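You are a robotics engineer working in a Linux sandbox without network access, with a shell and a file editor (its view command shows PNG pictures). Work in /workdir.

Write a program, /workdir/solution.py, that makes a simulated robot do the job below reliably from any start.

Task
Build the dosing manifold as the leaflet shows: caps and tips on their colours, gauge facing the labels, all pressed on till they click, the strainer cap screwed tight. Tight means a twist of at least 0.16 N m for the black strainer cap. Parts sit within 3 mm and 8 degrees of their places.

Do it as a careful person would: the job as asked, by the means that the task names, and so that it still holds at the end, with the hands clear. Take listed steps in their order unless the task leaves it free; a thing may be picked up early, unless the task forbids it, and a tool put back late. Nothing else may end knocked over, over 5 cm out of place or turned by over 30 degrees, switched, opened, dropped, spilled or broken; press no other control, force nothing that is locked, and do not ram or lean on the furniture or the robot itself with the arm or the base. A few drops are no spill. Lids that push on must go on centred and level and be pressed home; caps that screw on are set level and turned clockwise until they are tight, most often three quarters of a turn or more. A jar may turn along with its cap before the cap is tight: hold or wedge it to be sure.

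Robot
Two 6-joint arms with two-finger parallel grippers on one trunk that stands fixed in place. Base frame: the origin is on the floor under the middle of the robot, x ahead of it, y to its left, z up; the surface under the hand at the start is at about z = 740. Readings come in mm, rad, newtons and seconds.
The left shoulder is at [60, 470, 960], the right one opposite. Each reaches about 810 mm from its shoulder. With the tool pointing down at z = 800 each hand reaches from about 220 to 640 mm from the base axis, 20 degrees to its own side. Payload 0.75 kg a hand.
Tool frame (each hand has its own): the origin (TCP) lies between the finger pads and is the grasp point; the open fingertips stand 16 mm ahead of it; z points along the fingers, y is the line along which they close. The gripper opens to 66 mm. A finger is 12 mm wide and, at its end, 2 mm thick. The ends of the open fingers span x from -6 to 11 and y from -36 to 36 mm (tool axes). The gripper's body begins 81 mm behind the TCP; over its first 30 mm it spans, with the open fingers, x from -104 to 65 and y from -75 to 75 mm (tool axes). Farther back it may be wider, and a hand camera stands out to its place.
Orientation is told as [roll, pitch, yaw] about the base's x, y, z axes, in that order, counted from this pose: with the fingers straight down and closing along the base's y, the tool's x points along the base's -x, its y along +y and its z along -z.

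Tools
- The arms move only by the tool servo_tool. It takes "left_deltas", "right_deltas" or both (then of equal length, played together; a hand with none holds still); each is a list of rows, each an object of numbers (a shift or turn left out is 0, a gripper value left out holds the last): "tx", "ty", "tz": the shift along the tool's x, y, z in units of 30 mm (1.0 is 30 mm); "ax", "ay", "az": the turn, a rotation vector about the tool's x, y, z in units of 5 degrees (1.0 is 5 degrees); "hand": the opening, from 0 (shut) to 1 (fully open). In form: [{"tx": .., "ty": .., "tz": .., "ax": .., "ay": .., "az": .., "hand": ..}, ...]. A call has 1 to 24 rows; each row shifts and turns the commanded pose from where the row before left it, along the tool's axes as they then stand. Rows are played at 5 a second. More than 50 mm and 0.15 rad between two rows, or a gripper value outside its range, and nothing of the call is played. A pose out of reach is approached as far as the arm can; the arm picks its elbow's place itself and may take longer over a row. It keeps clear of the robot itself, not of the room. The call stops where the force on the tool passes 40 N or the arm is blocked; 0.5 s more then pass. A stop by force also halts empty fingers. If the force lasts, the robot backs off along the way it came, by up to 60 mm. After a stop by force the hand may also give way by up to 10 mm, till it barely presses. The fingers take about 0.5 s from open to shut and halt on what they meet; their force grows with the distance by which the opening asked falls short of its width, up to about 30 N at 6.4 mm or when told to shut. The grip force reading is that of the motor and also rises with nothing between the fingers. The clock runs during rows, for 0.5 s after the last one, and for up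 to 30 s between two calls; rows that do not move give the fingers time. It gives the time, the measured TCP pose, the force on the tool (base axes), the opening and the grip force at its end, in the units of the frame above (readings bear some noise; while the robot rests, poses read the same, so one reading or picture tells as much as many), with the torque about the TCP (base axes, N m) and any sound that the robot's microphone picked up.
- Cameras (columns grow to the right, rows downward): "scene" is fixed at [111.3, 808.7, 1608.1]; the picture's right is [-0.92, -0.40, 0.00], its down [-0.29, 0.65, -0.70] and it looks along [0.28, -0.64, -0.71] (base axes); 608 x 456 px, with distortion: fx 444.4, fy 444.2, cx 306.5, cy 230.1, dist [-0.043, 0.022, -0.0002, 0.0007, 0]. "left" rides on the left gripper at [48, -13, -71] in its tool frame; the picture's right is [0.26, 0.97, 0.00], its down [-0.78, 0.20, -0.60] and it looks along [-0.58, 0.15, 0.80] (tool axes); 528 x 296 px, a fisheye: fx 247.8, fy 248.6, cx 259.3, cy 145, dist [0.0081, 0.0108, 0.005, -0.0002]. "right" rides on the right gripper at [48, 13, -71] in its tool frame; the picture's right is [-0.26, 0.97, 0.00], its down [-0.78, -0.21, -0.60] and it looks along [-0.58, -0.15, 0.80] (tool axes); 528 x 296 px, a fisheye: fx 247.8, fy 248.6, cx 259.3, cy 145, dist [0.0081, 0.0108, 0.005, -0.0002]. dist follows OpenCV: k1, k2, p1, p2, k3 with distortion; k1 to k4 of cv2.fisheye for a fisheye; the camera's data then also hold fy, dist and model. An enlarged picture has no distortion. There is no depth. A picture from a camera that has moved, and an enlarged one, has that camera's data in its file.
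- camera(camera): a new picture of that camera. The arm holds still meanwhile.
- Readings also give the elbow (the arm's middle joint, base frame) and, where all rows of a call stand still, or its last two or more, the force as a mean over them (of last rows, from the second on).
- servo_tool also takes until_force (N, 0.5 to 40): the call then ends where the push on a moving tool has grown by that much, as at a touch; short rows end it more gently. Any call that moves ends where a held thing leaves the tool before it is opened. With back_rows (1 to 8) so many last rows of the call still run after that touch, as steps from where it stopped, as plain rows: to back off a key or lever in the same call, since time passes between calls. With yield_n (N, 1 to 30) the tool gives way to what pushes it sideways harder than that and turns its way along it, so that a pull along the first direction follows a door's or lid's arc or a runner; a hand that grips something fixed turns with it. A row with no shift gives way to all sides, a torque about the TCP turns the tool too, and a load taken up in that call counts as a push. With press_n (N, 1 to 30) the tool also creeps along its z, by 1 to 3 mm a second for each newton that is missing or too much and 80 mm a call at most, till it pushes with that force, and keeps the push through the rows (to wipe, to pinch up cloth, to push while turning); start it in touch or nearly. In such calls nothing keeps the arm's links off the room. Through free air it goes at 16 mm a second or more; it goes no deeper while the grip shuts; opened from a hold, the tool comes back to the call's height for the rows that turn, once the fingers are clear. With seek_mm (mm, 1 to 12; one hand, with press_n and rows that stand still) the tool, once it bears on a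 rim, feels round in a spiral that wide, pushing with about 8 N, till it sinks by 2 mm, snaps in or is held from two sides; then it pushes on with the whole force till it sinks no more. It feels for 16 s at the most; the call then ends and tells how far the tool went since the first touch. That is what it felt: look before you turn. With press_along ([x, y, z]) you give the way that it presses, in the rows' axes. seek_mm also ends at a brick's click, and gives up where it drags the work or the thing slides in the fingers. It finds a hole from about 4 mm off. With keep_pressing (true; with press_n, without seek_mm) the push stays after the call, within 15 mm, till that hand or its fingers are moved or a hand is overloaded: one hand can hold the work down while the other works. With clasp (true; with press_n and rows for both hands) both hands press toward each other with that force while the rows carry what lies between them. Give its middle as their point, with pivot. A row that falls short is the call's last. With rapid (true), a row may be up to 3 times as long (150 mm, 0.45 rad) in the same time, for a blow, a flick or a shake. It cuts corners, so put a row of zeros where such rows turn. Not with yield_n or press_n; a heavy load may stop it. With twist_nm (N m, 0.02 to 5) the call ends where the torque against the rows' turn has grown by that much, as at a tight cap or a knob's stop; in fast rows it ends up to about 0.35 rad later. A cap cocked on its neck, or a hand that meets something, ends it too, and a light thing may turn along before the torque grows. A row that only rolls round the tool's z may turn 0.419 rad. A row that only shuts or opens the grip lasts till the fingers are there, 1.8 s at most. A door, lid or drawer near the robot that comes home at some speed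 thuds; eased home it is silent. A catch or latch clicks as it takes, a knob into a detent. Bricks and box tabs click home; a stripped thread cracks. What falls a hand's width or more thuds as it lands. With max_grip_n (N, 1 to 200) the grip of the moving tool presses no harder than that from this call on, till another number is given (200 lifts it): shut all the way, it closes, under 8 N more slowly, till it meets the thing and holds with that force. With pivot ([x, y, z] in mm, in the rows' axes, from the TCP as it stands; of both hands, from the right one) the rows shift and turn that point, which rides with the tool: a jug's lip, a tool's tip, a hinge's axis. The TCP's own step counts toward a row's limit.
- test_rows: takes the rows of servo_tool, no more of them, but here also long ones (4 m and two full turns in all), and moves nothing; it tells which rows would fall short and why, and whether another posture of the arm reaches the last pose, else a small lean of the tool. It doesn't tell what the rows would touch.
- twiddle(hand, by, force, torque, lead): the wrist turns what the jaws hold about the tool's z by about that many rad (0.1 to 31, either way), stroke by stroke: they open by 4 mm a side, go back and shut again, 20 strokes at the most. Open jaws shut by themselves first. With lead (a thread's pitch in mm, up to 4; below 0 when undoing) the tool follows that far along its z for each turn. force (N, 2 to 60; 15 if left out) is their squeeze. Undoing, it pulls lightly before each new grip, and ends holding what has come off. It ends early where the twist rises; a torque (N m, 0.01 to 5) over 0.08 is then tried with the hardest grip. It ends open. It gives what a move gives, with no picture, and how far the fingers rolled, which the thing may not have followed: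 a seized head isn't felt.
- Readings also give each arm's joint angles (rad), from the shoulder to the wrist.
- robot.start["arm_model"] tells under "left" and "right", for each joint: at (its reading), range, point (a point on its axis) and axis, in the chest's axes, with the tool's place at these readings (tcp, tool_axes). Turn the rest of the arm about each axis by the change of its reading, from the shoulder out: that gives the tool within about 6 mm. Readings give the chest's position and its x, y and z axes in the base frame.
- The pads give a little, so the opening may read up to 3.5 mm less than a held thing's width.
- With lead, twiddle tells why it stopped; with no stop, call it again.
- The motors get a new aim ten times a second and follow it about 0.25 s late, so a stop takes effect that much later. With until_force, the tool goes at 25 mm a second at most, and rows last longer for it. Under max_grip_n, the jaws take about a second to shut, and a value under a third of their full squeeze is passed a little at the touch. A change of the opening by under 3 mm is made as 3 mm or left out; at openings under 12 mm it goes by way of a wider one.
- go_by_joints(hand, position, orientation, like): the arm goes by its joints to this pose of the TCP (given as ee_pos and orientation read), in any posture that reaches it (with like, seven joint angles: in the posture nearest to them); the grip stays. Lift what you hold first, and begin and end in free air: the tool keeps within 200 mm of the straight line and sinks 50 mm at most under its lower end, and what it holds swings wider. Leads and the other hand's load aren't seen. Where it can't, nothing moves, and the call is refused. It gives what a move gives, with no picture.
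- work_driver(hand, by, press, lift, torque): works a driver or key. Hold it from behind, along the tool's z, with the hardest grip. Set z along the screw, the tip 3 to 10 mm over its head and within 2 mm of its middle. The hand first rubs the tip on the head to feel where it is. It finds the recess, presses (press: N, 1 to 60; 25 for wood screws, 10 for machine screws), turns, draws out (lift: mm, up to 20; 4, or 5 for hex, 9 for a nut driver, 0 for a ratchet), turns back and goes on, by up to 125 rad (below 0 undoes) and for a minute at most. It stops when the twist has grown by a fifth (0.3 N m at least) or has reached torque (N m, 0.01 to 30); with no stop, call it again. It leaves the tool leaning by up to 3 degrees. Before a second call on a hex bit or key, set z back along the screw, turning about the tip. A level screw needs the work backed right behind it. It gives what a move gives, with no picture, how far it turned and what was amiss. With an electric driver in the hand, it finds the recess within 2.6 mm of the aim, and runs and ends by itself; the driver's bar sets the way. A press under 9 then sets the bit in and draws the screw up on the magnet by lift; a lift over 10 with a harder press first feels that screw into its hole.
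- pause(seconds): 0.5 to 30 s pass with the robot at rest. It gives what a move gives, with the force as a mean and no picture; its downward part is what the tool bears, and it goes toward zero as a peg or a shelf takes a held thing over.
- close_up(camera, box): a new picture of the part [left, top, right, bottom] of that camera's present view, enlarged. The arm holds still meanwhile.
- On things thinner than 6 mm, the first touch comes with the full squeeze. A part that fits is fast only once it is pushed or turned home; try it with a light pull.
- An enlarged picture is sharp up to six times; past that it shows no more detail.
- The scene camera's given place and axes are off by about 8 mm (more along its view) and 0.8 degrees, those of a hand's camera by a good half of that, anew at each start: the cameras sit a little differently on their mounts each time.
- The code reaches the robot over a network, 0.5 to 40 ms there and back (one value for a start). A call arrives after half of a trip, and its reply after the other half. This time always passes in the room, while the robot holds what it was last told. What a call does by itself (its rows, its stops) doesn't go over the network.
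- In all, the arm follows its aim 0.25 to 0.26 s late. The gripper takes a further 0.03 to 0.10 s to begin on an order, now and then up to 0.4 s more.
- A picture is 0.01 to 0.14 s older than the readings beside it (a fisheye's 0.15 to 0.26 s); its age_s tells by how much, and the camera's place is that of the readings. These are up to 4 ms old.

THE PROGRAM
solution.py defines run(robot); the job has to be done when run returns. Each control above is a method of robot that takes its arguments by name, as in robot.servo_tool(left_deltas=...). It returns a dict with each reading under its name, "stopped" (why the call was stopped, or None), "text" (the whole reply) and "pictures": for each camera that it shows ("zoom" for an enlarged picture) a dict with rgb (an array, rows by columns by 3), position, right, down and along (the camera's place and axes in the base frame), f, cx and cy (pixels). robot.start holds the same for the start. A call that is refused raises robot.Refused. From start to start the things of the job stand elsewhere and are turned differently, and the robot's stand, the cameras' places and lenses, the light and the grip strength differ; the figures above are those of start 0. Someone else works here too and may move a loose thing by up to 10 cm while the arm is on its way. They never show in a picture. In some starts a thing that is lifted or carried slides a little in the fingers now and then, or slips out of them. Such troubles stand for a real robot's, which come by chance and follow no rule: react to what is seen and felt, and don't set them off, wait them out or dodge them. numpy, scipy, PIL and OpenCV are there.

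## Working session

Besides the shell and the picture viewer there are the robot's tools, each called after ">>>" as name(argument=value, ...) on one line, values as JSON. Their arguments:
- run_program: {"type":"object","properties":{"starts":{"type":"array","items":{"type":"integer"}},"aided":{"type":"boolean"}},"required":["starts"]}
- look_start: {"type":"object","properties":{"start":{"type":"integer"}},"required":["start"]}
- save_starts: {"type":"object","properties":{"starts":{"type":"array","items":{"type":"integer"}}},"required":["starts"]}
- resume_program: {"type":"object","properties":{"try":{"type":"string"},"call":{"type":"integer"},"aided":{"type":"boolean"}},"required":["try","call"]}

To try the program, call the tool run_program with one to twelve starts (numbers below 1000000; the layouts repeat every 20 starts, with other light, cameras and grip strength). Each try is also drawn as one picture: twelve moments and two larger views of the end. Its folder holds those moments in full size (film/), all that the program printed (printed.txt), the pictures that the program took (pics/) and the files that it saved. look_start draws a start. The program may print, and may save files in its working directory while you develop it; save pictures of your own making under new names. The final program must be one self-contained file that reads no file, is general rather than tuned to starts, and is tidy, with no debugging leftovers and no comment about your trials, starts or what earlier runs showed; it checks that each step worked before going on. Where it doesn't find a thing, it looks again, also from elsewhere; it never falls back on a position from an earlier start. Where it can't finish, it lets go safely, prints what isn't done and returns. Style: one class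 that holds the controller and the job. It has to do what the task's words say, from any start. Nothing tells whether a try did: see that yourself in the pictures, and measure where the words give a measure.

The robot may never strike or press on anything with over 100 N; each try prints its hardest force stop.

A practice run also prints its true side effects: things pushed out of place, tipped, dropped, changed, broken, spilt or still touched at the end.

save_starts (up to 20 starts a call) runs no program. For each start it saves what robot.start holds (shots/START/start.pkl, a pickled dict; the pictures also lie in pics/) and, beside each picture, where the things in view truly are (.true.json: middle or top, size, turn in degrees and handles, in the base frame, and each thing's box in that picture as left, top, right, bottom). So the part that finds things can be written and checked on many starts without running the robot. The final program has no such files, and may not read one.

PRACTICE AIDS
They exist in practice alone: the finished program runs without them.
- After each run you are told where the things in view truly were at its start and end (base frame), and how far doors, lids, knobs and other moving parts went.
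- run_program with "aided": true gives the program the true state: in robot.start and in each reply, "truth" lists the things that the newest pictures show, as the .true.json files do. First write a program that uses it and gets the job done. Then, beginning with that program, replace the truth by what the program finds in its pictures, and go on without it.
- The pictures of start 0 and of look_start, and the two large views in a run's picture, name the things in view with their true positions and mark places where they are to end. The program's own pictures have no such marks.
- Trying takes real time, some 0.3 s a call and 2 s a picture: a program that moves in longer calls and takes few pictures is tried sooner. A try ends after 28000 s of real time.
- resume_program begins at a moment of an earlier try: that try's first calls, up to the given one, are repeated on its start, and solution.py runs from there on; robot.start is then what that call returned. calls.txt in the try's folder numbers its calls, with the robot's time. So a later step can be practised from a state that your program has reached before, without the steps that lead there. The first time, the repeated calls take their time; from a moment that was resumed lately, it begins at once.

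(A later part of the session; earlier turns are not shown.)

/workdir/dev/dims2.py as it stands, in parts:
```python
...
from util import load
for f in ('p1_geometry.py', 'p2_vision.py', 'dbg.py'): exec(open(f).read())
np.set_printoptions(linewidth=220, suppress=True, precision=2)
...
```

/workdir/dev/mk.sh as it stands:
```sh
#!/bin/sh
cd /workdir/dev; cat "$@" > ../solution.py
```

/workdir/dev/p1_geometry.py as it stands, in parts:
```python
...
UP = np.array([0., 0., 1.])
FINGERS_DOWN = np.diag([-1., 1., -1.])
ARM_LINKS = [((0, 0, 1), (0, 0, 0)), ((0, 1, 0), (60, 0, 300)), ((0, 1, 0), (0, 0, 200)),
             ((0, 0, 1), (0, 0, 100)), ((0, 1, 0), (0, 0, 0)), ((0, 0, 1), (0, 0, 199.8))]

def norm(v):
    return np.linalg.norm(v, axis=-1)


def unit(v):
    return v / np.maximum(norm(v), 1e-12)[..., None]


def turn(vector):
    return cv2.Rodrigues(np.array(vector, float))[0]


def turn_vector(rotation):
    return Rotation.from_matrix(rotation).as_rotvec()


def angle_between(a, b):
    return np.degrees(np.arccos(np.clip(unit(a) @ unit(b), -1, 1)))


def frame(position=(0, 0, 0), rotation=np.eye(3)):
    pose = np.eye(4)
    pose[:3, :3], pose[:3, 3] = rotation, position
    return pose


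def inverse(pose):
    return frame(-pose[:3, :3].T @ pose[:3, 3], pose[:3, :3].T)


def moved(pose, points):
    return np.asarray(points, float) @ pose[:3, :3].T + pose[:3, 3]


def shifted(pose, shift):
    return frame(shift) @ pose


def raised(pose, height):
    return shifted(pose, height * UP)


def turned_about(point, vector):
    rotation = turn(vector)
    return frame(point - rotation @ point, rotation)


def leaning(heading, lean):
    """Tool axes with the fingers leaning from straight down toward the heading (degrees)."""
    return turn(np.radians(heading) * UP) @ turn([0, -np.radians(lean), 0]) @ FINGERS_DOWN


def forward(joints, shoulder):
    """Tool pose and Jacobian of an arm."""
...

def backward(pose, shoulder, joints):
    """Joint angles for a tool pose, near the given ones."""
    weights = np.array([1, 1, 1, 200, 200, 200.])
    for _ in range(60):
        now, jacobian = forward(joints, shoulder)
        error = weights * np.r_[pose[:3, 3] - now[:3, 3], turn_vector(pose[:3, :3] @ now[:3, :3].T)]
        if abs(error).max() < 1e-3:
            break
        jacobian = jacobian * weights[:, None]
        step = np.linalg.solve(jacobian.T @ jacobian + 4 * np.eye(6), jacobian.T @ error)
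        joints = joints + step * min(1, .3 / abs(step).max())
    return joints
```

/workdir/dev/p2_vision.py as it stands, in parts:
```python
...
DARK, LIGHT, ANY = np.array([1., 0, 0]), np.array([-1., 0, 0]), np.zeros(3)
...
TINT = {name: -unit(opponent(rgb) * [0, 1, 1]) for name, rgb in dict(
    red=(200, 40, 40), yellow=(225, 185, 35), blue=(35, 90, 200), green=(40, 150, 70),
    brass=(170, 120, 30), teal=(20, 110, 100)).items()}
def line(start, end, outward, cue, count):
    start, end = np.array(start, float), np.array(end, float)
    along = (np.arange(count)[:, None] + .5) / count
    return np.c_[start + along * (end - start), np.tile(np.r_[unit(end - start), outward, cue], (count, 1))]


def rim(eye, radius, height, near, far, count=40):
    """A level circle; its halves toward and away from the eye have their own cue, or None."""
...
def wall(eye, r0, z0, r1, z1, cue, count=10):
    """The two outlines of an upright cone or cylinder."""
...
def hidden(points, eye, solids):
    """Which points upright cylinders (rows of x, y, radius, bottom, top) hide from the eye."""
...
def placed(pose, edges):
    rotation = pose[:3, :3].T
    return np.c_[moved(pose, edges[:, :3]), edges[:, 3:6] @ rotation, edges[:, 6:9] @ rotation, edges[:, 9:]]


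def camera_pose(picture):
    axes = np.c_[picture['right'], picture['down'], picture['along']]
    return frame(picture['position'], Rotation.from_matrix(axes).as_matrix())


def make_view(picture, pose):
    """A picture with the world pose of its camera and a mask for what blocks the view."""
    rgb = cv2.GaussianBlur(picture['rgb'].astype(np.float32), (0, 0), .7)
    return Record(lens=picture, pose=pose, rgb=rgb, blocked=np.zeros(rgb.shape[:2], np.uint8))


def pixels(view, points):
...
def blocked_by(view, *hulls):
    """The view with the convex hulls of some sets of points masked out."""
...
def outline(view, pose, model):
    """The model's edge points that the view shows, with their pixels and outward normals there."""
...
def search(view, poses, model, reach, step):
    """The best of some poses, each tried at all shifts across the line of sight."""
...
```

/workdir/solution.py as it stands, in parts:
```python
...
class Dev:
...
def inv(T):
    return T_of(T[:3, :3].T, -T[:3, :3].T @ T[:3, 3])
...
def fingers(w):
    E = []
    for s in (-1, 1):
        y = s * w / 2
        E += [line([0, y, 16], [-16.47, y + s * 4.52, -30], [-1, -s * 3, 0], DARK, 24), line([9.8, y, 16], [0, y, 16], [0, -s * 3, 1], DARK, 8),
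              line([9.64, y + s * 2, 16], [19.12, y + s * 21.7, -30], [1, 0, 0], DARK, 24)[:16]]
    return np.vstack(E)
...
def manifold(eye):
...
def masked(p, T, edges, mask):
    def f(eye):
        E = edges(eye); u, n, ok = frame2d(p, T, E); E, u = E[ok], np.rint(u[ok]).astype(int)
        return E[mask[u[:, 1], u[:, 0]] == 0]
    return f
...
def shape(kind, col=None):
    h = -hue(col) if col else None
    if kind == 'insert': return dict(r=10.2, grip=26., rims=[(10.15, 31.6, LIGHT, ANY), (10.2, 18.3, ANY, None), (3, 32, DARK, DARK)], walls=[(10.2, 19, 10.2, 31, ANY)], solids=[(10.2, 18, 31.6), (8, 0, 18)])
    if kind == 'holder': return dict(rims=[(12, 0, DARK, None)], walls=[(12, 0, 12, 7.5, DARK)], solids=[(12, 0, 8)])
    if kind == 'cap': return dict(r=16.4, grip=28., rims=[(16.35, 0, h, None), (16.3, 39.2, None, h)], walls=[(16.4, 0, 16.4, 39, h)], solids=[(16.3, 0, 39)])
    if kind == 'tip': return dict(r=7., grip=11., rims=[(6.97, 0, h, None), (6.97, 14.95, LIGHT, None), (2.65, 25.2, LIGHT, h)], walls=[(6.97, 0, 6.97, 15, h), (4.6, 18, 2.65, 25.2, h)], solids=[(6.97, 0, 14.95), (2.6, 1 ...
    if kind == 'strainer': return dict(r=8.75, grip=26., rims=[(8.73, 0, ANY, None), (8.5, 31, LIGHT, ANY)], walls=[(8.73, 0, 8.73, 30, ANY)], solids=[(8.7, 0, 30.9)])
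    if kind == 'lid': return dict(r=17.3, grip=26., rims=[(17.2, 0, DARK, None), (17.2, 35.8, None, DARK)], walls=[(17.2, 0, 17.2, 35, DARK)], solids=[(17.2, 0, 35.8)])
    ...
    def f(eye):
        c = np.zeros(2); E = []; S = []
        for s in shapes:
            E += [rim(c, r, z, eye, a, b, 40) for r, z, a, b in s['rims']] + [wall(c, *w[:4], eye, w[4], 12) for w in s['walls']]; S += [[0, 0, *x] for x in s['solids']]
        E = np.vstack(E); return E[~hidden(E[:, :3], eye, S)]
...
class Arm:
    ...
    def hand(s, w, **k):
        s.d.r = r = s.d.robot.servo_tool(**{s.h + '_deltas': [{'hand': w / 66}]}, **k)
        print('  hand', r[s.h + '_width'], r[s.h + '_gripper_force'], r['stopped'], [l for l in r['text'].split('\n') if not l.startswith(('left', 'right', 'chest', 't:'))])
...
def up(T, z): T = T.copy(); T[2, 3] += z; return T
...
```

```bash
cd /workdir/dev; python3 - <<'E'
s=open('p1_geometry.py').read()
i=s.index('def backward(')
s=s[:i]+'''def backward(pose, shoulder):
    """Joint angles for a tool pose, with the elbow up."""
    wrist = moved(pose, [0, 0, -WRIST]) - shoulder
    upper, span = np.hypot(60, 300), np.clip(norm(wrist), 60, 605)
    waist, slope = np.arctan2(wrist[1], wrist[0]), np.arctan2(norm(wrist[:2]), wrist[2])
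    lift = slope - np.arccos((upper ** 2 + span ** 2 - 300 ** 2) / (2 * upper * span)) - np.arctan2(60, 300)
    forearm = slope + np.arccos((300 ** 2 + span ** 2 - upper ** 2) / (600 * span))
    rest = (turn(waist * UP) @ turn([0, forearm, 0])).T @ pose[:3, :3]
    return np.array([waist, lift, forearm - lift, np.arctan2(rest[1, 2], rest[0, 2]),
                     np.arccos(np.clip(rest[2, 2], -1, 1)), np.arctan2(rest[2, 1], -rest[2, 0])])


'''
s=s.replace("ARM_LINKS = [","WRIST = 199.8\nARM_LINKS = [").replace("(0, 0, 199.8))]","(0, 0, WRIST))]")
open('p1_geometry.py','w').write(s)
E
cat > p3_models.py <<'E'
# ---------------------------------------------------------------- the kit and the hand
# A part's origin is the middle of its foot. The manifold's is the middle of its top face,
# with the labels toward -x and the water inlet toward +y.

BLOCK_HEIGHT = 40.
BLOCK_HALF_SIZE = np.array([46., 140.])
LINES = dict(red=56., yellow=0., blue=-56., green=-112.)
INLET = 112.
FRONT_ROW, BACK_ROW = -23., 23.
DIAL = frame([0, 0, 48], turn([0, -np.pi / 2, 0]))
PINCH = np.array([4.3, 0, 11.])


def shape_of(kind, colour=None):
    """Sizes of a part and the heights at which its foot goes onto the manifold.

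    grip: where it is pinched. clear: the top of what stands at its place. mouth: where it
    begins to fit closely. seat: where it is home. holder: radius and height of its stand.
    """
    tint, teal, brass = TINT.get(colour, DARK), TINT['teal'], TINT['brass']
    shapes = dict(
        insert=dict(
            radius=10.5, height=33, grip=28, clear=20, mouth=20, seat=2, male=True, holder=(12.6, 9),
            rims=[(8.1, .9, ANY, None), (8.15, 4.5, DARK, None), (8.15, 6.55, LIGHT, None),
                  (8.15, 11.6, DARK, None), (8.15, 13.7, LIGHT, None), (9.95, 33, LIGHT, ANY),
                  (2.97, 32.3, None, DARK)],
            walls=[(8.05, 1, 8.05, 17, ANY), (10.5, 18.2, 10.5, 32.3, ANY)],
            solids=[(7.9, 1, 18.2), (10.5, 18.2, 32.2)]),
        cap=dict(
            radius=17, height=41, grip=25, clear=35, mouth=20, seat=0, male=False, holder=None,
            rims=[(16.5, 0, tint, None), (16.5, 38.7, LIGHT, None), (14.7, 41, LIGHT, tint)],
            walls=[(16.87, 0, 16.87, 38.7, tint)], solids=[(16.3, 0, 38.7)]),
        tip=dict(
            radius=7.5, height=26, grip=11.5, clear=16, mouth=16, seat=4, male=False, holder=None,
            rims=[(7.47, 0, tint, None), (7.47, 16, LIGHT, tint), (5.42, 18, DARK, None), (2.97, 26, LIGHT, tint)],
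            walls=[(7.47, 0, 7.47, 16, tint), (5.42, 18.01, 2.97, 26, ANY)],
            solids=[(7.47, 0, 16), (5.42, 16, 18), (3.8, 18, 22), (2.97, 22, 26)]),
        strainer=dict(
            radius=9.1, height=32, grip=26, clear=16, mouth=16, seat=0, male=True, holder=None,
            rims=[(9.1, .5, teal, None), (9.1, 3.9, -teal, None), (9.1, 14.2, teal, None),
                  (9.1, 17.5, -teal, None), (9.1, 27.85, teal, None), (9.1, 31.2, -teal, None),
                  (8, 32, LIGHT, ANY)],
            walls=[(9.05, 4, 9.05, 28, ANY)], solids=[(9.05, 0, 31.2)]),
        lid=dict(
            radius=18, height=38, grip=26, clear=32, mouth=16, seat=0, male=False, holder=None,
            rims=[(17.42, 0, DARK, None), (17.42, 35.8, LIGHT, None), (15.55, 38, LIGHT, ANY)],
            walls=[(17.6, 0, 17.6, 35.8, DARK)], solids=[(17.2, 0, 35.8)]),
        gauge=dict(
            radius=20, height=68, grip=48, clear=16, mouth=16, seat=4, male=False, holder=(13.5, 14),
            rims=[(8.5, 0, brass, None)], walls=[(8.5, 0, 8.5, 25, brass)], solids=[(8.5, 0, 28)]))
    return Record(kind=kind, round=kind != 'gauge', **shapes[kind])


def kit():
    """The parts in the leaflet's order, each with its place on the manifold."""
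    rows = [(f'insert for the {line} socket', shape_of('insert'), BACK_ROW, y) for line, y in LINES.items()]
    rows += [(f'{line} cap', shape_of('cap', line), BACK_ROW, y) for line, y in LINES.items()]
    rows += [(f'{line} tip', shape_of('tip', line), FRONT_ROW, y) for line, y in LINES.items()]
    rows += [('strainer', shape_of('strainer'), FRONT_ROW, INLET), ('strainer cap', shape_of('lid'), FRONT_ROW, INLET),
             ('gauge', shape_of('gauge'), BACK_ROW, INLET)]
    return [Record(name=name, shape=shape, station=np.array([x, y, 0.]), pose=None, state='loose')
            for name, shape, x, y in rows]


def turned_edges(eye, rims, walls):
    return np.vstack([rim(eye, *entry) for entry in rims] + [wall(eye, *entry) for entry in walls])


def part_model(shape, sunk_in=None):
    """Edges of a part, less those hidden by a ring (radius, height) that it stands in."""
    solids = [(0, 0, *solid) for solid in shape.solids]

    def edges(eye):
        rows = turned_edges(eye, shape.rims, shape.walls)
        rows = rows[~hidden(rows[:, :3], eye, solids + ([(0, 0, sunk_in[0], -5, sunk_in[1])] if sunk_in else []))]
        if shape.round:
            return rows
        eye = moved(inverse(DIAL), eye)
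        dial = LIGHT if eye[2] > 15 else None
        case = turned_edges(eye, [(17.68, 9.55, dial, dial, 56), (20, 8.7, None, DARK), (20, -8.9, DARK, None)],
                            [(20, -8, 20, 8, DARK)])
        rows = np.vstack([placed(inverse(DIAL), rows), case])
        return placed(DIAL, rows[~hidden(rows[:, :3], eye, [(0, 0, 19.9, -8.9, 8.5)])])
    return edges


def part_hulls(shape, pose):
    """Point sets whose convex hulls cover a part."""
    angle = np.linspace(0, 2 * np.pi, 20)
    circle = np.c_[np.cos(angle), np.sin(angle), 0 * angle]
    drums = [(pose, *solid) for solid in shape.solids] + ([] if shape.round else [(pose @ DIAL, 20, -9, 9)])
    return [moved(at, np.vstack([(radius + .7) * circle + z * UP for z in (bottom - .7, top + 2)]))
            for at, radius, bottom, top in drums]


def fittings():
    """The sockets, pins and the port on the manifold: x, y, rims, walls, solids."""
    def pin(tint, radius):
        return ([(radius, 0, tint, None), (radius, 3.7, LIGHT, tint), (3.04, 4.1, DARK, None, 16),
                 (1.97, 16.1, LIGHT, ANY, 16)], [(3.04, 5, 3.04, 13, ANY, 5)], [(radius - .1, 0, 3.6), (2.95, 0, 14)])
    brass = TINT['brass']
    rows = [(BACK_ROW, INLET, *pin(brass, 9.18)),
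            (FRONT_ROW, INLET, [(12.95, .75, brass, None), (12.3, 16.1, LIGHT, ANY), (9.6, 15.4, None, DARK),
                                (10.27, 16.1, DARK, None)], [(12.95, 1, 12.95, 15, brass)], [(12.9, 0, 15.2)])]
    for colour, y in LINES.items():
        tint = TINT[colour]
        rows += [(FRONT_ROW, y, *pin(tint, 9.3)),
                 (BACK_ROW, y, [(19.5, .17, tint, tint, 56), (12.37, .17, -tint, None), (12.37, 19.3, LIGHT, None),
                                (8.55, 19.5, DARK, DARK)], [(12.37, 1, 12.37, 18, DARK - tint)], [(12.3, 0, 19.2)])]
    return rows


def manifold_model(mounted=()):
    """Edges of the manifold's fittings, less those hidden by the parts on it."""
    rows = fittings()
    solids = [(x, y, *solid) for x, y, _, _, drums in rows for solid in drums]
    for part in mounted:
        x, y, seat = *part.station[:2], part.shape.seat
        solids += [(x, y, radius + .6, seat + bottom - 1, seat + top + 2) for radius, bottom, top in part.shape.solids]
        solids += [] if part.shape.round else [(x, y, 20, seat + 28, seat + 68)]

    def edges(eye):
        points = np.vstack([placed(frame([x, y, 0]), turned_edges(eye - [x, y, 0], rims, walls))
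                            for x, y, rims, walls, _ in rows])
        return points[~hidden(points[:, :3], eye, solids)]
    return edges


def finger_model(opening):
    rows = []
    for side in (-1, 1):
        y = side * opening / 2
        rows += [line([0, y, 16], [-16.47, y + side * 4.52, -30], [-1, -3 * side, 0], DARK, 24),
                 line([9.8, y, 16], [0, y, 16], [0, -3 * side, 1], DARK, 8),
                 line([9.64, y + side * 2, 16], [19.12, y + side * 21.7, -30], [1, 0, 0], DARK, 24)[:16]]
    return lambda eye: np.vstack(rows)


def finger_hulls(tool, opening):
    corners = np.array([[0, 0, 16], [9.8, 0, 16], [9.7, 2, 16], [-22, 6, -45], [19, 6, -45], [22, 28, -45],
                        [-22, 28, -45]]) + [0, opening / 2, 0]
    return [moved(tool, corners * [1, side, 1]) for side in (-1, 1)]


def hand_spheres(opening, camera):
    """Spheres (x, y, z, radius in the tool frame) that outline the hand."""
    rows = []
    for back in np.linspace(0, 1.8, 14):
        for x in np.linspace(-16.5 * back, 9.8 + 9.3 * back, 4):
            rows += [(x, side * (opening / 2 + y), 16 - 46 * back, 0) for side in (-1, 1)
                     for y in (4.5 * back, 2 + 19.7 * back)]
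    rows += [(x, y, -91, 10) for x in np.linspace(-94, 25, 5) for y in np.linspace(-65, 65, 5)]
    return np.array(rows + [(*(camera + [7, 0, -9]), 17)])


E
cat > p4_arm.py <<'E'
# ---------------------------------------------------------------- the job

FAST, SLOW, CREEP = 38., 6., 2.5                                  # mm in a row
STIFFNESS = np.array([55., 220., 220., 11., 70., 12.])            # N m / rad of each joint
FRICTION = np.array([2.5, 15., 6., 2., 1.5, 4.]) / 1000           # rad by which a joint trails
FELT = np.array([False, True, True, False, False, False])         # joints whose torque reads well
REACH, FULL_REACH = 592., 598.                                    # mm from shoulder to wrist
WIDE_BOX = [110, 0, 406, 296]
OPEN = 66.


class ManifoldBuilder:
    """Holds the arms' controller, what has been seen of the kit, and the steps of the job."""

    def __init__(self, robot):
        self.robot = robot
        self.reading = robot.start
        self.arms = [self.new_arm('left', 1), self.new_arm('right', -1)]
        self.parts = kit()
        self.manifold = None
        self.holders = []

    def new_arm(self, side, sign):
        arm = Record(side=side, sign=sign, lens=self.reading['pictures'][side], part=None, hold=None,
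                     shoulder=np.array(self.reading['chest position']) + [60, sign * 470, 0],
                     sag=np.zeros(6), pulls=np.array([-FRICTION, FRICTION]), camera_error=np.eye(4),
                     offsets=np.zeros(6), shift=np.zeros(3), doubt=np.diag([.03 ** 2] * 6 + [15. ** 2] * 3))
        arm.command = self.read_pose(arm)
        arm.camera = inverse(arm.command) @ camera_pose(arm.lens)
        return arm

    # ------------------------------------------------------------ where an arm is, and moving it

    def read(self, arm, name):
        return np.array(self.reading[f'{arm.side}_{name}'], float)

    def read_pose(self, arm):
        rotation = Rotation.from_euler('xyz', self.read(arm, 'orientation')).as_matrix()
        return frame(self.read(arm, 'ee_pos'), rotation @ FINGERS_DOWN)

    def joints(self, arm):
        return backward(self.read_pose(arm), arm.shoulder)

    def tool(self, arm):
        """Where the tool truly is, by the readings and the errors seen so far."""
        return forward(self.joints(arm) + arm.offsets, arm.shoulder + arm.shift)[0]

    def solve(self, arm, tool):
        """The joint readings at which the tool truly has this pose."""
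        return backward(tool, arm.shoulder + arm.shift) - arm.offsets

    def calibrate(self, arm, seen):
        """Kalman update of the joints' offsets and the arm's shift from a tool pose that was seen."""
        arm.doubt += np.diag([.003 ** 2] * 6 + [1.] * 3)
        for _ in range(3):
            tool, jacobian = forward(self.joints(arm) + arm.offsets, arm.shoulder + arm.shift)
            slopes = np.c_[jacobian, np.eye(6, 3)]
            noise = np.diag([.05 ** 2] * 3 + [.0005 ** 2] * 3)
            gain = arm.doubt @ slopes.T @ np.linalg.inv(slopes @ arm.doubt @ slopes.T + noise)
            step = gain @ np.r_[seen[:3, 3] - tool[:3, 3], turn_vector(seen[:3, :3] @ tool[:3, :3].T)]
            arm.offsets, arm.shift = arm.offsets + step[:6], arm.shift + step[6:]
        arm.doubt -= gain @ slopes @ arm.doubt

    def play(self, arm, commands, step, opening=None, **options):
        """Leads the commanded pose through some poses and lets the arm settle. Returns what was heard."""
        rows = []
        for goal in commands:
            rotation, way = arm.command[:3, :3], goal[:3, 3] - arm.command[:3, 3]
            spin = turn_vector(rotation.T @ goal[:3, :3])
            count = int(max(norm(way) / step, norm(spin) / min(.12, step / 100))) + 1
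            for _ in range(count):
                values = np.r_[rotation.T @ way / 30, np.degrees(spin) / 5] / count
                rows.append(dict(zip(('tx', 'ty', 'tz', 'ax', 'ay', 'az'), values.tolist())))
                rotation = rotation @ turn(spin / count)
            arm.command = goal
        rows += [{} for _ in range(3)]
        if opening is not None:
            rows[0]['hand'] = float(min(opening / OPEN, 1))
        heard = ''
        for first in range(0, len(rows), 24):
            self.reading = self.robot.servo_tool(**{f'{arm.side}_deltas': rows[first:first + 24]}, **options)
            heard += self.reading['text']
            if self.reading['stopped']:
                arm.command = self.read_pose(arm)
                break
        return heard

    def move(self, arm, *poses, step=FAST, push=None, opening=None, **options):
        """Moves the tool through true poses, leading each joint by its sag and friction.

        With push (N, downward) the tool is taken to be in touch, and nothing is learnt from the move.
        """
        start = joints = self.joints(arm)
        pull = backward(arm.command, arm.shoulder) - joints - arm.sag
        commands = []
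        for pose in poses:
            goal = self.solve(arm, pose)
            way = goal - joints
            sure = np.minimum(abs(way) / .001, 1)
            pull = sure * np.where(way > 0, *arm.pulls[::-1]) + (1 - sure) * np.clip(pull, *arm.pulls)
            load = -(push or 0) * forward(goal, arm.shoulder)[1][2] / 1000 / STIFFNESS
            commands.append(forward(goal + arm.sag + pull + load, arm.shoulder)[0])
            joints = goal
        heard = self.play(arm, commands, step, opening, **options)
        if push is None:
            self.learn_lag(arm, np.sign(way) * (abs(way) > .004) * (abs(self.joints(arm) - start) > .003))
        return heard

    def learn_lag(self, arm, ways):
        """Updates the joints' sag and friction after a free move that ended with the joints going these ways."""
        joints = self.joints(arm)
        lag = backward(arm.command, arm.shoulder) - joints
        wrench = np.r_[self.read(arm, 'contact_force') / 1000, self.read(arm, 'ft_torque')]
        felt = -forward(joints, arm.shoulder)[1].T @ wrench / STIFFNESS
        ways = ways * (not self.reading['stopped'])
        for row, way in enumerate((-1, 1)):
            fresh = way * np.clip(way * felt, .3 * FRICTION, 2 * FRICTION)
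            arm.pulls[row] += .5 * (FELT & (ways == way)) * (fresh - arm.pulls[row])
        trailing = lag - np.where(ways > 0, *arm.pulls[::-1])
        resting = np.clip(arm.sag, lag - 1.3 * arm.pulls[1], lag - 1.3 * arm.pulls[0])
        arm.sag = np.where(FELT, lag - felt, np.where(ways != 0, .3 * arm.sag + .7 * trailing, resting))

    def grip(self, arm, opening):
        self.play(arm, [], FAST, opening)
        self.reading = self.robot.pause(seconds=.5)

    # ------------------------------------------------------------ looking

    def look(self, arm, centre=None, radius=None):
        """A view from a hand's camera, enlarged round a point if one is given, with the fingers masked."""
        tool, box = self.tool(arm), WIDE_BOX
        if centre is not None:
            camera = Record(lens=arm.lens, pose=tool @ arm.camera_error @ arm.camera)
            half = int(np.clip(arm.lens['f'] * radius / norm(centre - camera.pose[:3, 3]), 40, 148))
            u, v = np.clip(pixels(camera, centre), half, np.array(arm.lens['rgb'].shape[1::-1]) - half).astype(int)
            box = [int(edge) for edge in (u - half, v - half, u + half, v + half)]
        picture = self.robot.close_up(camera=arm.side, box=box)['pictures']['zoom']
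        view = make_view(picture, tool @ arm.camera_error @ inverse(self.read_pose(arm)) @ camera_pose(picture))
        return blocked_by(view, *finger_hulls(tool, self.read(arm, 'width')))

    def find_camera_error(self, arm):
        """Finds how the camera sits on the hand from the fingers in its picture."""
        view, tool = self.look(arm), self.tool(arm)
        view.blocked[:] = 0
        model = finger_model(self.read(arm, 'width'))
        pose = search(view, [shifted(tool, depth * view.pose[:3, 2]) for depth in range(-12, 13, 3)], model, 13, .6)
        pose, quality, _ = fit([view], pose, model, [5, 5, 5, .006, .006, .006], 1.2)
        if quality > .7:
            arm.camera_error = inverse(pose) @ tool @ arm.camera_error
        return quality > .7

    def register(self, arm, views, focus=np.zeros(3), rough=False):
        """Ties the arm, and its views, to the manifold as these views show it."""
        model = manifold_model([part for part in self.parts if part.state in ('set', 'home')])
        seen = views
        if arm.part:
            seen = [blocked_by(view, *part_hulls(arm.part.shape, self.tool(arm) @ arm.hold)) for view in views]
        pose, sight = self.manifold, unit(self.manifold[:3, 3] - views[0].pose[:3, 3])
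        if rough:
            poses = [shifted(pose, depth * sight) @ frame(rotation=turn(spin * UP))
                     for depth in (-20, 0, 20) for spin in (-.1, -.05, 0, .05, .1)]
            pose = search(seen[0], poses, model, 50, 2.5)
            pose = fit(seen, pose, model, [15, 15, 15, .06, .06, .06], 5)[0]
        best = fit(seen, pose, model, [4, 4, 4, .012, .012, .012], 1.5, focus)
        if best[1] < .6:
            pose = search(seen[0], [shifted(pose, depth * sight) for depth in (-5, 0, 5)], model, 10, 1.2)
            best = max(best, fit(seen, pose, model, [4, 4, 4, .015, .015, .015], 1.5, focus), key=lambda f: f[1])
        pose, quality, count = best
        if quality < .45 or count < 40:
            return False
        correction = self.manifold @ inverse(pose)
        self.calibrate(arm, correction @ self.tool(arm))
        for view in views:
            view.pose = correction @ view.pose
        return True

    def see_standing(self, views, part, reach=8.):
        """Refines where a loose part stands. Returns whether it is there."""
        shape, model = part.shape, part_model(part.shape, part.shape.holder)
        middle = shape.grip * UP
        upright = frame(moved(part.pose, middle) - middle, turn(np.arctan2(*part.pose[1::-1, 0]) * UP))
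        sight = unit(upright[:3, 3] - views[0].pose[:3, 3])
        pose = search(views[0], [shifted(upright, depth * sight) for depth in (-reach / 2, 0, reach / 2)], model, reach, .8)
        pose, quality, count = fit(views, pose, model, [5, 5, 5, .01, .01, 1e-4 if shape.round else .1], 1.2, middle)
        if quality < .5 or count < 30:
            return False
        part.pose = pose
        return True

    def see_held(self, arm, views, sunk_in=None):
        """Refines how the part sits between the fingers. Returns whether it was made out."""
        shape, tool = arm.part.shape, self.tool(arm)
        model, middle = part_model(shape, sunk_in), shape.grip * UP
        spread = [3, 3, 3, .06, .06, 1e-4 if shape.round else .06]
        best = fit(views, tool @ arm.hold, model, spread, 1., middle)
        if best[1] < .65:
            pivot = moved(tool, PINCH)
            for swing in np.radians([0, -10, 10, -20, 20]):
                pose = turned_about(pivot, swing * tool[:3, 1]) @ tool @ arm.hold
                pose = search(views[0], [shifted(pose, depth * views[0].pose[:3, 2]) for depth in (-4, 0, 4)], model, 8, .8)
                best = max(best, fit(views, pose, model, spread, 1., middle), key=lambda f: f[1])
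        if best[1] < .4:
            return False
        arm.hold = inverse(tool) @ best[0]
        return True

    # ------------------------------------------------------------ planning

    def station(self, part, height=0.):
        return self.manifold @ frame(part.station + height * UP)

    def obstacles(self, part):
        """All that stands about but the part and its own fitting, as rows of x, y, radius and top."""
        rows = [(*moved(self.manifold, [x, y, 0])[:2], radius, self.manifold[2, 3] + top)
                for x, y, _, _, solids in fittings() for radius, _, top in solids
                if part is None or norm(part.station[:2] - [x, y]) > 1]
        for other in self.parts:
            beneath = part is not None and other.state == 'home' and norm(other.station - part.station) < 1
            if other is not part and other.pose is not None and not beneath:
                rows.append((*other.pose[:2, 3], other.shape.radius, other.pose[2, 3] + other.shape.height))
        return np.array(rows)

    def clearance(self, arm, tool, opening, obstacles):
        spheres = hand_spheres(opening, arm.camera[:3, 3])
        points, radii = moved(tool, spheres[:, :3]), spheres[:, 3]
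        local = moved(inverse(self.manifold), points)
        beside = np.c_[norm(points[:, None, :2] - obstacles[:, :2]) - obstacles[:, 2],
                       (abs(local[:, :2]) - BLOCK_HALF_SIZE).max(1)]
        above = np.c_[points[:, 2:] - obstacles[:, 3], local[:, 2]]
        gaps = np.hypot(np.maximum(beside, 0), np.maximum(above, 0)) + np.minimum(np.maximum(beside, above), 0)
        return (gaps - radii[:, None]).min()

    def stretch(self, arm, tool):
        return norm(moved(tool, [0, 0, -WRIST]) - arm.shoulder - arm.shift)

    def bearing(self, arm, point):
        return np.degrees(np.arctan2(*(point - arm.shoulder - arm.shift)[1::-1]))

    def holds(self, shape, leans):
        """Ways to hold a part, each as its pose in the tool frame, with a cost."""
        for lean in leans:
            for heading in [0] if shape.round else range(-60, 61, 6):
                axes = leaning(heading, lean)
                if not shape.round:
                    closing = unit(np.cross(axes[:, 2], [-1, 0, 0]))
                    axes = np.c_[np.cross(closing, axes[:, 2]), closing, axes[:, 2]]
                yield .1 * lean + .03 * abs(heading), inverse(frame(shape.grip * UP - axes @ PINCH, axes))

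    def stance(self, arm, part, at, hold, headroom):
        """The best tool pose that has the part, so held, at a pose, and its cost (infinite if there is none)."""
        shape, obstacles, best = part.shape, self.obstacles(part), (np.inf, None)
        tool = at @ inverse(hold)
        outward = self.bearing(arm, at[:3, 3]) - np.degrees(np.arctan2(-tool[0, 1], tool[1, 1]))
        for aside in range(-60, 61, 6) if shape.round else [-outward]:
            pose = at @ frame(rotation=turn(np.radians(outward + aside) * UP)) @ inverse(hold)
            joints = self.solve(arm, pose)
            stretch = max(self.stretch(arm, pose), self.stretch(arm, raised(pose, headroom)))
            if stretch > REACH or joints[4] * np.cos(joints[3]) < .25:
                continue
            gap = self.clearance(arm, pose, 2 * shape.radius + 10, obstacles)
            cost = .03 * abs(aside) + max(0, 10 - gap) + .1 * max(0, stretch - REACH + 20)
            if gap > 1 and cost < best[0]:
                best = (cost, pose)
        return best

    def route(self, arm, part, start, goal, headroom):
        """Cost and hold of the best way for an arm to take a part from one pose to another."""
        best = (np.inf, None)
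        for cost, hold in self.holds(part.shape, range(15, 43, 3)):
            if cost < best[0]:
                cost += self.stance(arm, part, goal, hold, headroom)[0]
            if cost < best[0]:
                cost += self.stance(arm, part, start, hold, 20)[0]
            if cost < best[0]:
                best = (cost, hold)
        return best

    # ------------------------------------------------------------ getting about

    def lowest(self, arm, tool):
        """The height of the lowest point of the hand and of what it holds."""
        spheres = hand_spheres(self.read(arm, 'width'), arm.camera[:3, 3])
        height = (moved(tool, spheres[:, :3])[:, 2] - spheres[:, 3]).min()
        return min(height, (tool @ arm.hold)[2, 3]) if arm.part else height

    def overhead(self, arm, tool):
        """A pose above this one, clear of everything that stands about and within reach."""
        pose = raised(tool, max(0, self.obstacles(arm.part)[:, 3].max() + 30 - self.lowest(arm, tool)))
        inward = unit((arm.shoulder - pose[:3, 3]) * [1, 1, 0])
        return shifted(pose, max(0, self.stretch(arm, pose) - FULL_REACH + 4) * inward)

    def travel(self, arm, goal, opening=None):
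        """Takes the hand over everything to a pose, with the other arm out of the way."""
        for other in self.arms:
            if other is not arm:
                self.park(other)
        self.move(arm, self.overhead(arm, self.tool(arm)), self.overhead(arm, goal), opening=opening)
        if not self.reading['stopped']:
            self.move(arm, goal, step=15)

    def rest_pose(self, arm):
        return frame(arm.shoulder + [240, -arm.sign * 170, -10], leaning(-arm.sign * 35, 0))

    def park(self, arm):
        if norm(self.tool(arm)[:3, 3] - self.rest_pose(arm)[:3, 3]) > 60:
            self.move(arm, self.overhead(arm, self.tool(arm)), self.rest_pose(arm))

    def wake(self, arm):
        """Brings an arm to its rest pose, high over whatever may stand beside the bench."""
        place, rest = self.tool(arm)[:3, 3], self.rest_pose(arm)
        height = max(place[2], 1170 if abs(place[1]) > 450 else 0) + 1
        self.move(arm, frame([*place[:2], height], FINGERS_DOWN),
                  frame([rest[0, 3], rest[1, 3] + arm.sign * 30, max(height, 1050)], FINGERS_DOWN), rest, opening=OPEN)

    def tie_to_manifold(self, arm):
        """First look of a hand at the manifold, which shows how far off its readings are."""
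        for y, x, height in ((40, -70, 120), (70, -90, 160), (0, -100, 190)):
            place = self.manifold[:3, 3] + [x, arm.sign * y + 45 * (arm.sign > 0), height]
            self.travel(arm, frame(place, leaning(self.bearing(arm, place), 10)))
            if self.register(arm, [self.look(arm)], rough=True):
                return True
        return False

E
cat > p5_exp.py <<'E'
    def pick(self, arm, part, hold):
        shape = part.shape
        opening = 2 * shape.radius + 14
        for back in (50, 18, 0, 0, 0):
            goal = self.stance(arm, part, part.pose, hold, 20)[1] if back == 50 else part.pose @ grasp
            grasp = inverse(part.pose) @ goal
            if back == 50: self.travel(arm, goal @ frame(-back * UP), opening)
            else: self.move(arm, goal @ frame(-back * UP), step=SLOW)
            ok = self.see_standing([self.look(arm, moved(part.pose, shape.height / 2 * UP), shape.height * .6 + 12 + back / 5)], part)
            miss = (inverse(self.tool(arm)) @ part.pose @ grasp)[:3, 3]; print('  pick', back, ok, part.pose[:3, 3], 'miss', miss)
            if back == 0 and abs(miss).max() < 1.2: break
        self.grip(arm, 0)
        arm.part, arm.hold = part, inverse(self.tool(arm)) @ part.pose; part.state = 'held'
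        self.move(arm, raised(self.tool(arm), 25), step=SLOW)
        self.see_held(arm, [self.look(arm, moved(self.tool(arm) @ arm.hold, shape.height / 2 * UP), shape.height * .6 + 12)])

    def sight(self, arm):
        part, shape = arm.part, arm.part.shape
        pose = self.tool(arm) @ arm.hold
        low, high = self.station(part)[:3, 3], moved(pose, shape.height * UP)
        views = [self.look(arm, (low + high) / 2, norm(high - low) * .45 + 14), self.look(arm)]
        depth = self.station(part, shape.mouth)[2, 3] - pose[2, 3]
        a = self.see_held(arm, views[:1], (12.5, depth + 1) if shape.male and depth > -1 else None)
        b = self.register(arm, views[::-1], part.station + 10 * UP)
        local = inverse(self.station(part)) @ self.tool(arm) @ arm.hold
        print('   SIGHT', a, b, 'foot', local[:3, 3], 'tilt', np.degrees(local[:2, 2]), 'grip at', moved(inverse(arm.hold), PINCH), 'lean %.1f' % angle_between(arm.hold[:3, 2], -UP))
        return local

    def aim(self, arm, heading, height):
        at = self.station(arm.part, height); tool = at @ inverse(arm.hold)
        if not arm.part.shape.round: return tool
        return at @ frame(rotation=turn((heading - np.arctan2(-tool[0, 1], tool[1, 1])) * UP)) @ inverse(arm.hold)

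    def place(self, arm, hold):
        part, shape = arm.part, arm.part.shape
        tool = self.stance(arm, part, self.station(part, shape.seat), hold, shape.clear - shape.seat + 5)[1]; heading = np.arctan2(-tool[0, 1], tool[1, 1])
        self.travel(arm, self.aim(arm, heading, shape.clear + 6) @ frame(-18 * UP)); self.sight(arm)
        self.move(arm, self.aim(arm, heading, shape.clear + 10), self.aim(arm, heading, shape.clear + 4), step=SLOW); local = self.sight(arm)
        for attempt in range(3):
            for k in range(4):
                self.move(arm, self.aim(arm, heading, max(shape.mouth + 1.5, local[2, 3] - 1.5 if shape.clear == shape.mouth else 0)), step=CREEP); local = self.sight(arm)
                if norm(local[:2, 3]) < .7: break
            print(' enter'); self.move(arm, self.aim(arm, heading, shape.mouth - 5), step=1.5, push=0); local = self.sight(arm)
            if local[2, 3] < shape.mouth - 2.5: break
            self.move(arm, self.aim(arm, heading, shape.mouth + 5), step=CREEP); local = self.sight(arm)
        else: return False
        if shape.kind == 'lid': return self.screw(arm, heading)
        self.move(arm, self.aim(arm, heading, shape.seat + 2), step=CREEP, push=0); local = self.sight(arm)
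        for F in (4, 8, 12, 16, 20, 24, 28, 32):
            print(' press', F); heard = self.move(arm, self.aim(arm, heading, max(local[2, 3] - 2, shape.seat - 1)), step=CREEP, push=F); local = self.sight(arm)
            if 'click' in heard or self.reading['stopped']: break
        self.release(arm)

    def release(self, arm):
        part, shape = arm.part, arm.part.shape
        self.move(arm, self.tool(arm), step=SLOW, push=0); self.grip(arm, 2 * shape.radius + 10)
        part.pose = self.tool(arm) @ arm.hold; part.state = 'home'; arm.part = None
        self.move(arm, raised(self.tool(arm), 12), step=SLOW)
        views = [self.look(arm), self.look(arm, moved(part.pose, shape.height / 2 * UP), shape.height * .6 + 16)]
        self.register(arm, views, part.station)
        pose, q, n = fit(views[1:], part.pose, part_model(shape, (12.5, shape.mouth - shape.seat + 1) if shape.male else None), [3, 3, 3, .05, .05, 1e-4 if shape.round else .1], 1.2, shape.grip * UP)
        local = inverse(self.station(part)) @ pose; print(' FINAL', part.name, '%.2f' % q, local[:3, 3], np.degrees(turn_vector(local[:3, :3])))

    def do(self, arm, part):
        cost, hold = self.route(arm, part, part.pose, self.station(part, part.shape.seat), part.shape.clear - part.shape.seat + 5)
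        print('==', part.name, arm.side, 'cost %.1f' % cost, 'lean %.0f' % angle_between(hold[:3, 2], -UP))
        self.pick(arm, part, hold); self.place(arm, hold)

    def setup(self, sides):
        self.manifold = frame([490, -65, 790])
        spots = [(615, 205), (615, 140), (615, -270), (615, -335), (450, -275), (450, 145), (450, -350), (450, 220), (525, 220), (525, -350), (525, 150), (525, -280), (625, 60), (625, -65), (625, -185)]
        for part, xy in zip(self.parts, spots): part.pose = frame([*xy, 750])
        for arm in self.arms: self.wake(arm)
        for arm in self.arms:
            if arm.side in sides: print(self.find_camera_error(arm), arm.camera_error[:3, 3], self.tie_to_manifold(arm), arm.offsets * 1e3, arm.shift)

E
cat > dbg.py <<'E'
np.set_printoptions(linewidth=220, suppress=True, precision=1, floatmode='fixed')
import pickle
DBG = Record(n=0, lags=[], quiet=False)
def draw(view, pose, model, im=None, k=1, col=(255, 0, 255)):
    im = cv2.resize(view.lens['rgb'], None, fx=k, fy=k, interpolation=cv2.INTER_CUBIC) if im is None else im
    for a in outline(view, pose, model)[1]: cv2.circle(im, tuple(np.rint(((a + .5) * k - .5) * 16).astype(int)), 18, col, -1, cv2.LINE_AA, 4)
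    return im
if 'ManifoldBuilder' in globals():
    _fit = fit
    def fit(views, pose, model, *a, **k):
        r = _fit(views, pose, model, *a, **k)
        for v in views:
            if 'n' not in v.lens: DBG.n += 1; v.lens['n'] = DBG.n
            v.lens['im'] = draw(v, r[0], model, v.lens.get('im')); cv2.imwrite('d%03d.jpg' % v.lens['n'], v.lens['im'][..., ::-1], [1, 85])
        print('      fit', model.__qualname__.split('.')[0], [v.lens['n'] for v in views], 'q %.2f' % r[1], r[2], 'd', moved(r[0], a[2] if len(a) > 2 else np.zeros(3)) - moved(pose, a[2] if len(a) > 2 else np.zeros(3)))
        return r
    _move = ManifoldBuilder.move
    def move(self, arm, *poses, **k):
        heard = _move(self, arm, *poses, **k)
        extra = [l for l in heard.split('\n') if l and not l.startswith(('left', 'right', 'chest', 't:'))]
        print('    move %.0f' % self.reading['t'], arm.side[0], 'err', self.tool(arm)[:3, 3] - poses[-1][:3, 3], 'F', self.read(arm, 'contact_force'), 'w', self.read(arm, 'width'), extra or '')
        if k.get('push') is None: DBG.lags.append((arm.side, self.joints(arm), arm.sag.copy(), arm.pulls.copy())); pickle.dump(DBG.lags, open('lags.pkl', 'wb'))
        return heard
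    ManifoldBuilder.move = move
E
cat > x1.py <<'E'
def run(robot):
    b = ManifoldBuilder(robot); b.setup(['right']); L, R = b.arms
    for k in (3, 2, 6, 11, 9): b.do(R, b.parts[k])
    b.park(R)
E
./mk.sh p1_geometry.py p2_vision.py p3_models.py p4_arm.py p5_exp.py dbg.py x1.py; cd ..; python3 - <<'E'
import pickle, time
exec(open('solution.py').read())
class Rb: start=pickle.load(open('shots/0/start.pkl','rb'))
print(Rb.start.keys())
b=ManifoldBuilder(Rb)
for a in b.arms: print(b.joints(a)*1e3, Rb.start[a.side+'_joint angles'], a.camera[:3,3], abs(b.tool(a)-b.read_pose(a)).max())
b.manifold = frame([490, -65, 790])
spots = [(615, 205), (615, 140), (615, -270), (615, -335), (450, -275), (450, 145), (450, -350), (450, 220), (525, 220), (525, -350), (525, 150), (525, -280), (625, 60), (625, -65), (625, -185)]
for part, xy in zip(b.parts, spots): part.pose = frame([*xy, 750])
for part in b.parts:
    t=time.time(); s=''
    for a in b.arms:
        c,h=b.route(a,part,part.pose,b.station(part,part.shape.seat),part.shape.clear-part.shape.seat+5)
        if h is not None: s+=' %s cost %.1f lean %.0f'%(a.side,c,angle_between(h[:3,2],-UP))
    print(part.name,s,'%.1fs'%(time.time()-t)); part.pose=b.station(part,part.shape.seat); part.state='home'
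E
```

```text
dict_keys(['stopped', 'text', 't', 'left_ee_pos', 'left_orientation', 'left_contact_force', 'left_ft_torque', 'left_width', 'left_gripper_force', 'left_joint angles', 'left_elbow', 'right_ee_pos', 'right_orientation', 'right_contact_force', 'right_ft_torque', 'right_width', 'right_gripper_force', 'right_joint angles', 'right_elbow', 'chest position', 'chest axes', 'pictures', 'arm_model'])
[ 561.3   11.1 1523.4    2.7 1611.3  559.5] [-0.562, 0.012, 0.0, 1.522, -0.003, 1.611, -0.562] [ 47.2 -12.9 -70.0] 2.2737367544323206e-13
[ 423.2   35.8 1561.6    0.3 1557.2  421.2] [0.424, 0.037, 0.0, 1.56, 0.002, 1.559, 0.421] [ 48.7  11.2 -72.4] 2.2737367544323206e-13
insert for the red socket  left cost 2.7 lean 27 0.2s
insert for the yellow socket  left cost 4.1 lean 39 0.2s
insert for the blue socket  right cost 1.5 lean 15 0.0s
insert for the green socket  right cost 1.5 lean 15 0.0s
red cap  right cost 2.9 lean 24 0.1s
yellow cap  left cost 10.1 lean 42 right cost 7.1 lean 42 0.2s
blue cap  right cost 1.5 lean 15 0.0s
green cap  0.2s
red tip  left cost 2.9 lean 18 0.2s
yellow tip  right cost 2.4 lean 15 0.1s
blue tip  left cost 8.5 lean 42 0.2s
green tip  right cost 2.3 lean 15 0.1s
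strainer  left cost 4.2 lean 36 0.2s
strainer cap  right cost 5.7 lean 33 0.2s
gauge  right cost 8.4 lean 33 0.3s
```

>>> run_program(starts=[0])

```text
start 0: the program ran to its end; ended at 355 s after 355 calls; force stops 1, the hardest at 40 N; side effects: dm cap2 is still touched; picture: runs/015_start0/film.png
truly, at the start (base frame, mm): white venturi insert middle [615.0, 205.0, 766.0], turned -90.0 degrees; white venturi insert middle [615.0, 140.0, 766.0], turned -90.0 degrees; white venturi insert middle [615.0, -270.0, 766.0], turned -90.0 degrees; white venturi insert middle [615.0, -335.0, 766.0], turned -90.0 degrees; steel mesh strainer middle [625.0, 60.0, 766.0], turned -90.0 degrees; red valve cap middle [450.0, -275.0, 770.0], turned -90.0 degrees; red metering tip middle [525.0, 220.0, 763.0], turned -90.0 degrees; yellow valve cap middle [450.0, 145.0, 770.0], turned -90.0 degrees; yellow metering tip middle [525.0, -350.0, 763.0], turned -90.0 degrees; blue valve cap middle [450.0, -350.0, 770.0], turned -90.0 degrees; blue metering tip middle [525.0, 150.0, 763.0], turned -90.0 degrees; green valve cap middle [450.0, 220.0, 770.0], turned -90.0 degrees; green metering tip middle [525.0, -280.0, 763.0], turned -90.0 degrees; black strainer cap middle [625.0, -65.0, 769.0], turned -90.0 degrees; pressure gauge middle [625.0, -185.0, 784.0], turned -90.0 degrees; orange towel middle [542.0, -520.0, 763.0], its own corners [[518.0, -564.0, 743.0], [651.0, -635.0, 751.0], [655.0, -569.0, 765.0], [405.0, -508.0, 743.0]], 26% lying open
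truly, at the end (base frame, mm): white venturi insert middle [615.0, 205.0, 766.0], turned -90.0 degrees; white venturi insert middle [615.0, 140.0, 766.0], turned -90.0 degrees; white venturi insert middle [615.0, -270.0, 766.0], turned -90.0 degrees; white venturi insert middle [512.0, -178.0, 809.0], turned -77.0 degrees; steel mesh strainer middle [625.0, 60.0, 766.0], turned -90.0 degrees; red valve cap middle [450.0, -275.0, 770.0], turned -90.0 degrees; red metering tip middle [525.0, 220.0, 763.0], turned -90.0 degrees; yellow valve cap middle [450.0, 145.0, 770.0], turned -90.0 degrees; yellow metering tip middle [524.0, -350.0, 763.0], turned -89.0 degrees; blue valve cap middle [293.0, -304.0, 946.0], turned -70.0 degrees; blue metering tip middle [525.0, 150.0, 763.0], turned -90.0 degrees; green valve cap middle [450.0, 220.0, 770.0], turned -90.0 degrees; green metering tip middle [525.0, -280.0, 763.0], turned -90.0 degrees; black strainer cap middle [625.0, -65.0, 769.0], turned -90.0 degrees; pressure gauge middle [625.0, -185.0, 784.0], turned -90.0 degrees; teal work t-shirt middle [561.0, 394.0, 786.0], its own corners (two of the hem, then the upper outer ends) [[604.0, 492.0, 742.0], [585.0, 460.0, 741.0], [521.0, 490.0, 770.0], [536.0, 490.0, 744.0]], the middle of its top edge [539.0, 335.0, 819.0], 12% lying open
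he hardest at 40 N']
      fit part_model [196] q 0.07 150 d [ 0.6  0.6 -0.2]
      fit part_model [196] q 0.24 150 d [ 1.5  1.1 -1.4]
      fit part_model [196] q 0.23 150 d [ 1.2  0.8 -1.0]
      fit part_model [196] q 0.16 138 d [-0.1 -0.0 -0.5]
      fit part_model [196] q 0.19 150 d [-0.8 -0.5  0.4]
      fit part_model [196] q 0.14 147 d [-0.4 -0.3  1.1]
      fit manifold_model [197, 196] q 0.43 399 d [-0.5  0.1 -0.0]
      fit manifold_model [197, 196] q 0.43 398 d [-0.6  0.1  0.0]
   SIGHT False False foot [-0.3 -1.6 -0.5] tilt [0.1 0.5] grip at [ 0.1  0.9 12.2] lean 14.9
 press 28
    move 340 r err [-0.4 -1.5 -3.6] F [-2.7 -1.4 20.6] w 31.5 ['stops so far: 1, the hardest at 40 N']
      fit part_model [198] q 0.07 150 d [0.4 0.4 0.2]
      fit part_model [198] q 0.25 150 d [ 1.9  1.1 -1.6]
      fit part_model [198] q 0.16 119 d [ 0.7 -0.4  0.2]
      fit part_model [198] q 0.25 147 d [-0.2 -0.2 -0.4]
      fit part_model [198] q 0.15 144 d [ 1.4  1.4 -1.7]
      fit part_model [198] q 0.14 147 d [-0.1 -0.4  1.1]
      fit manifold_model [199, 198] q 0.43 400 d [-0.6  0.0 -0.0]
      fit manifold_model [199, 198] q 0.43 400 d [-0.6  0.0 -0.0]
   SIGHT False False foot [-0.5 -1.7 -0.6] tilt [0.2 0.5] grip at [ 0.1  0.9 12.2] lean 14.9
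 press 32
    move 343 r err [-0.5 -1.5 -4.0] F [10.9 11.0 27.3] w 31.5 ['stops so far: 1, the hardest at 40 N']
      fit part_model [200] q 0.08 149 d [-1.0 -0.3 -1.5]
      fit part_model [200] q 0.23 150 d [-0.3 -0.1  0.2]
      fit part_model [200] q 0.15 122 d [ 0.8 -0.0 -0.4]
      fit part_model [200] q 0.19 141 d [-0.6 -0.6  0.3]
      fit part_model [200] q 0.20 150 d [-0.5 -0.3  0.8]
      fit part_model [200] q 0.14 139 d [-0.8 -0.8  0.3]
      fit manifold_model [201, 200] q 0.43 397 d [-0.6 -0.0 -0.1]
      fit manifold_model [201, 200] q 0.43 397 d [-0.6 -0.0 -0.1]
   SIGHT False False foot [-0.5 -1.8 -1.0] tilt [0.2 0.5] grip at [ 0.1  0.9 12.2] lean 14.9
    move 347 r err [-0.3 -0.1  0.2] F [-4.6 -4.7  0.6] w 31.5 ['stops so far: 1, the hardest at 40 N']
    move 351 r err [ 0.6  0.1 -0.9] F [ 0.9 -0.4 -7.9] w 31.5 ['stops so far: 1, the hardest at 40 N']
      fit manifold_model [202, 203] q 0.33 509 d [-0.3 -0.5  0.5]
      fit manifold_model [202, 203] q 0.33 509 d [-0.3 -0.5  0.5]
      fit part_model [203] q 0.06 149 d [-0.8 -1.3 -1.3]
 FINAL yellow tip 0.06 [-1.5 -3.4 -2.0] [-1.3  0.1 31.2]
    move 355 r err [-0.4 -2.0 -1.1] F [ 7.6  6.6 -2.1] w 31.5 ['stops so far: 1, the hardest at 40 N']
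```

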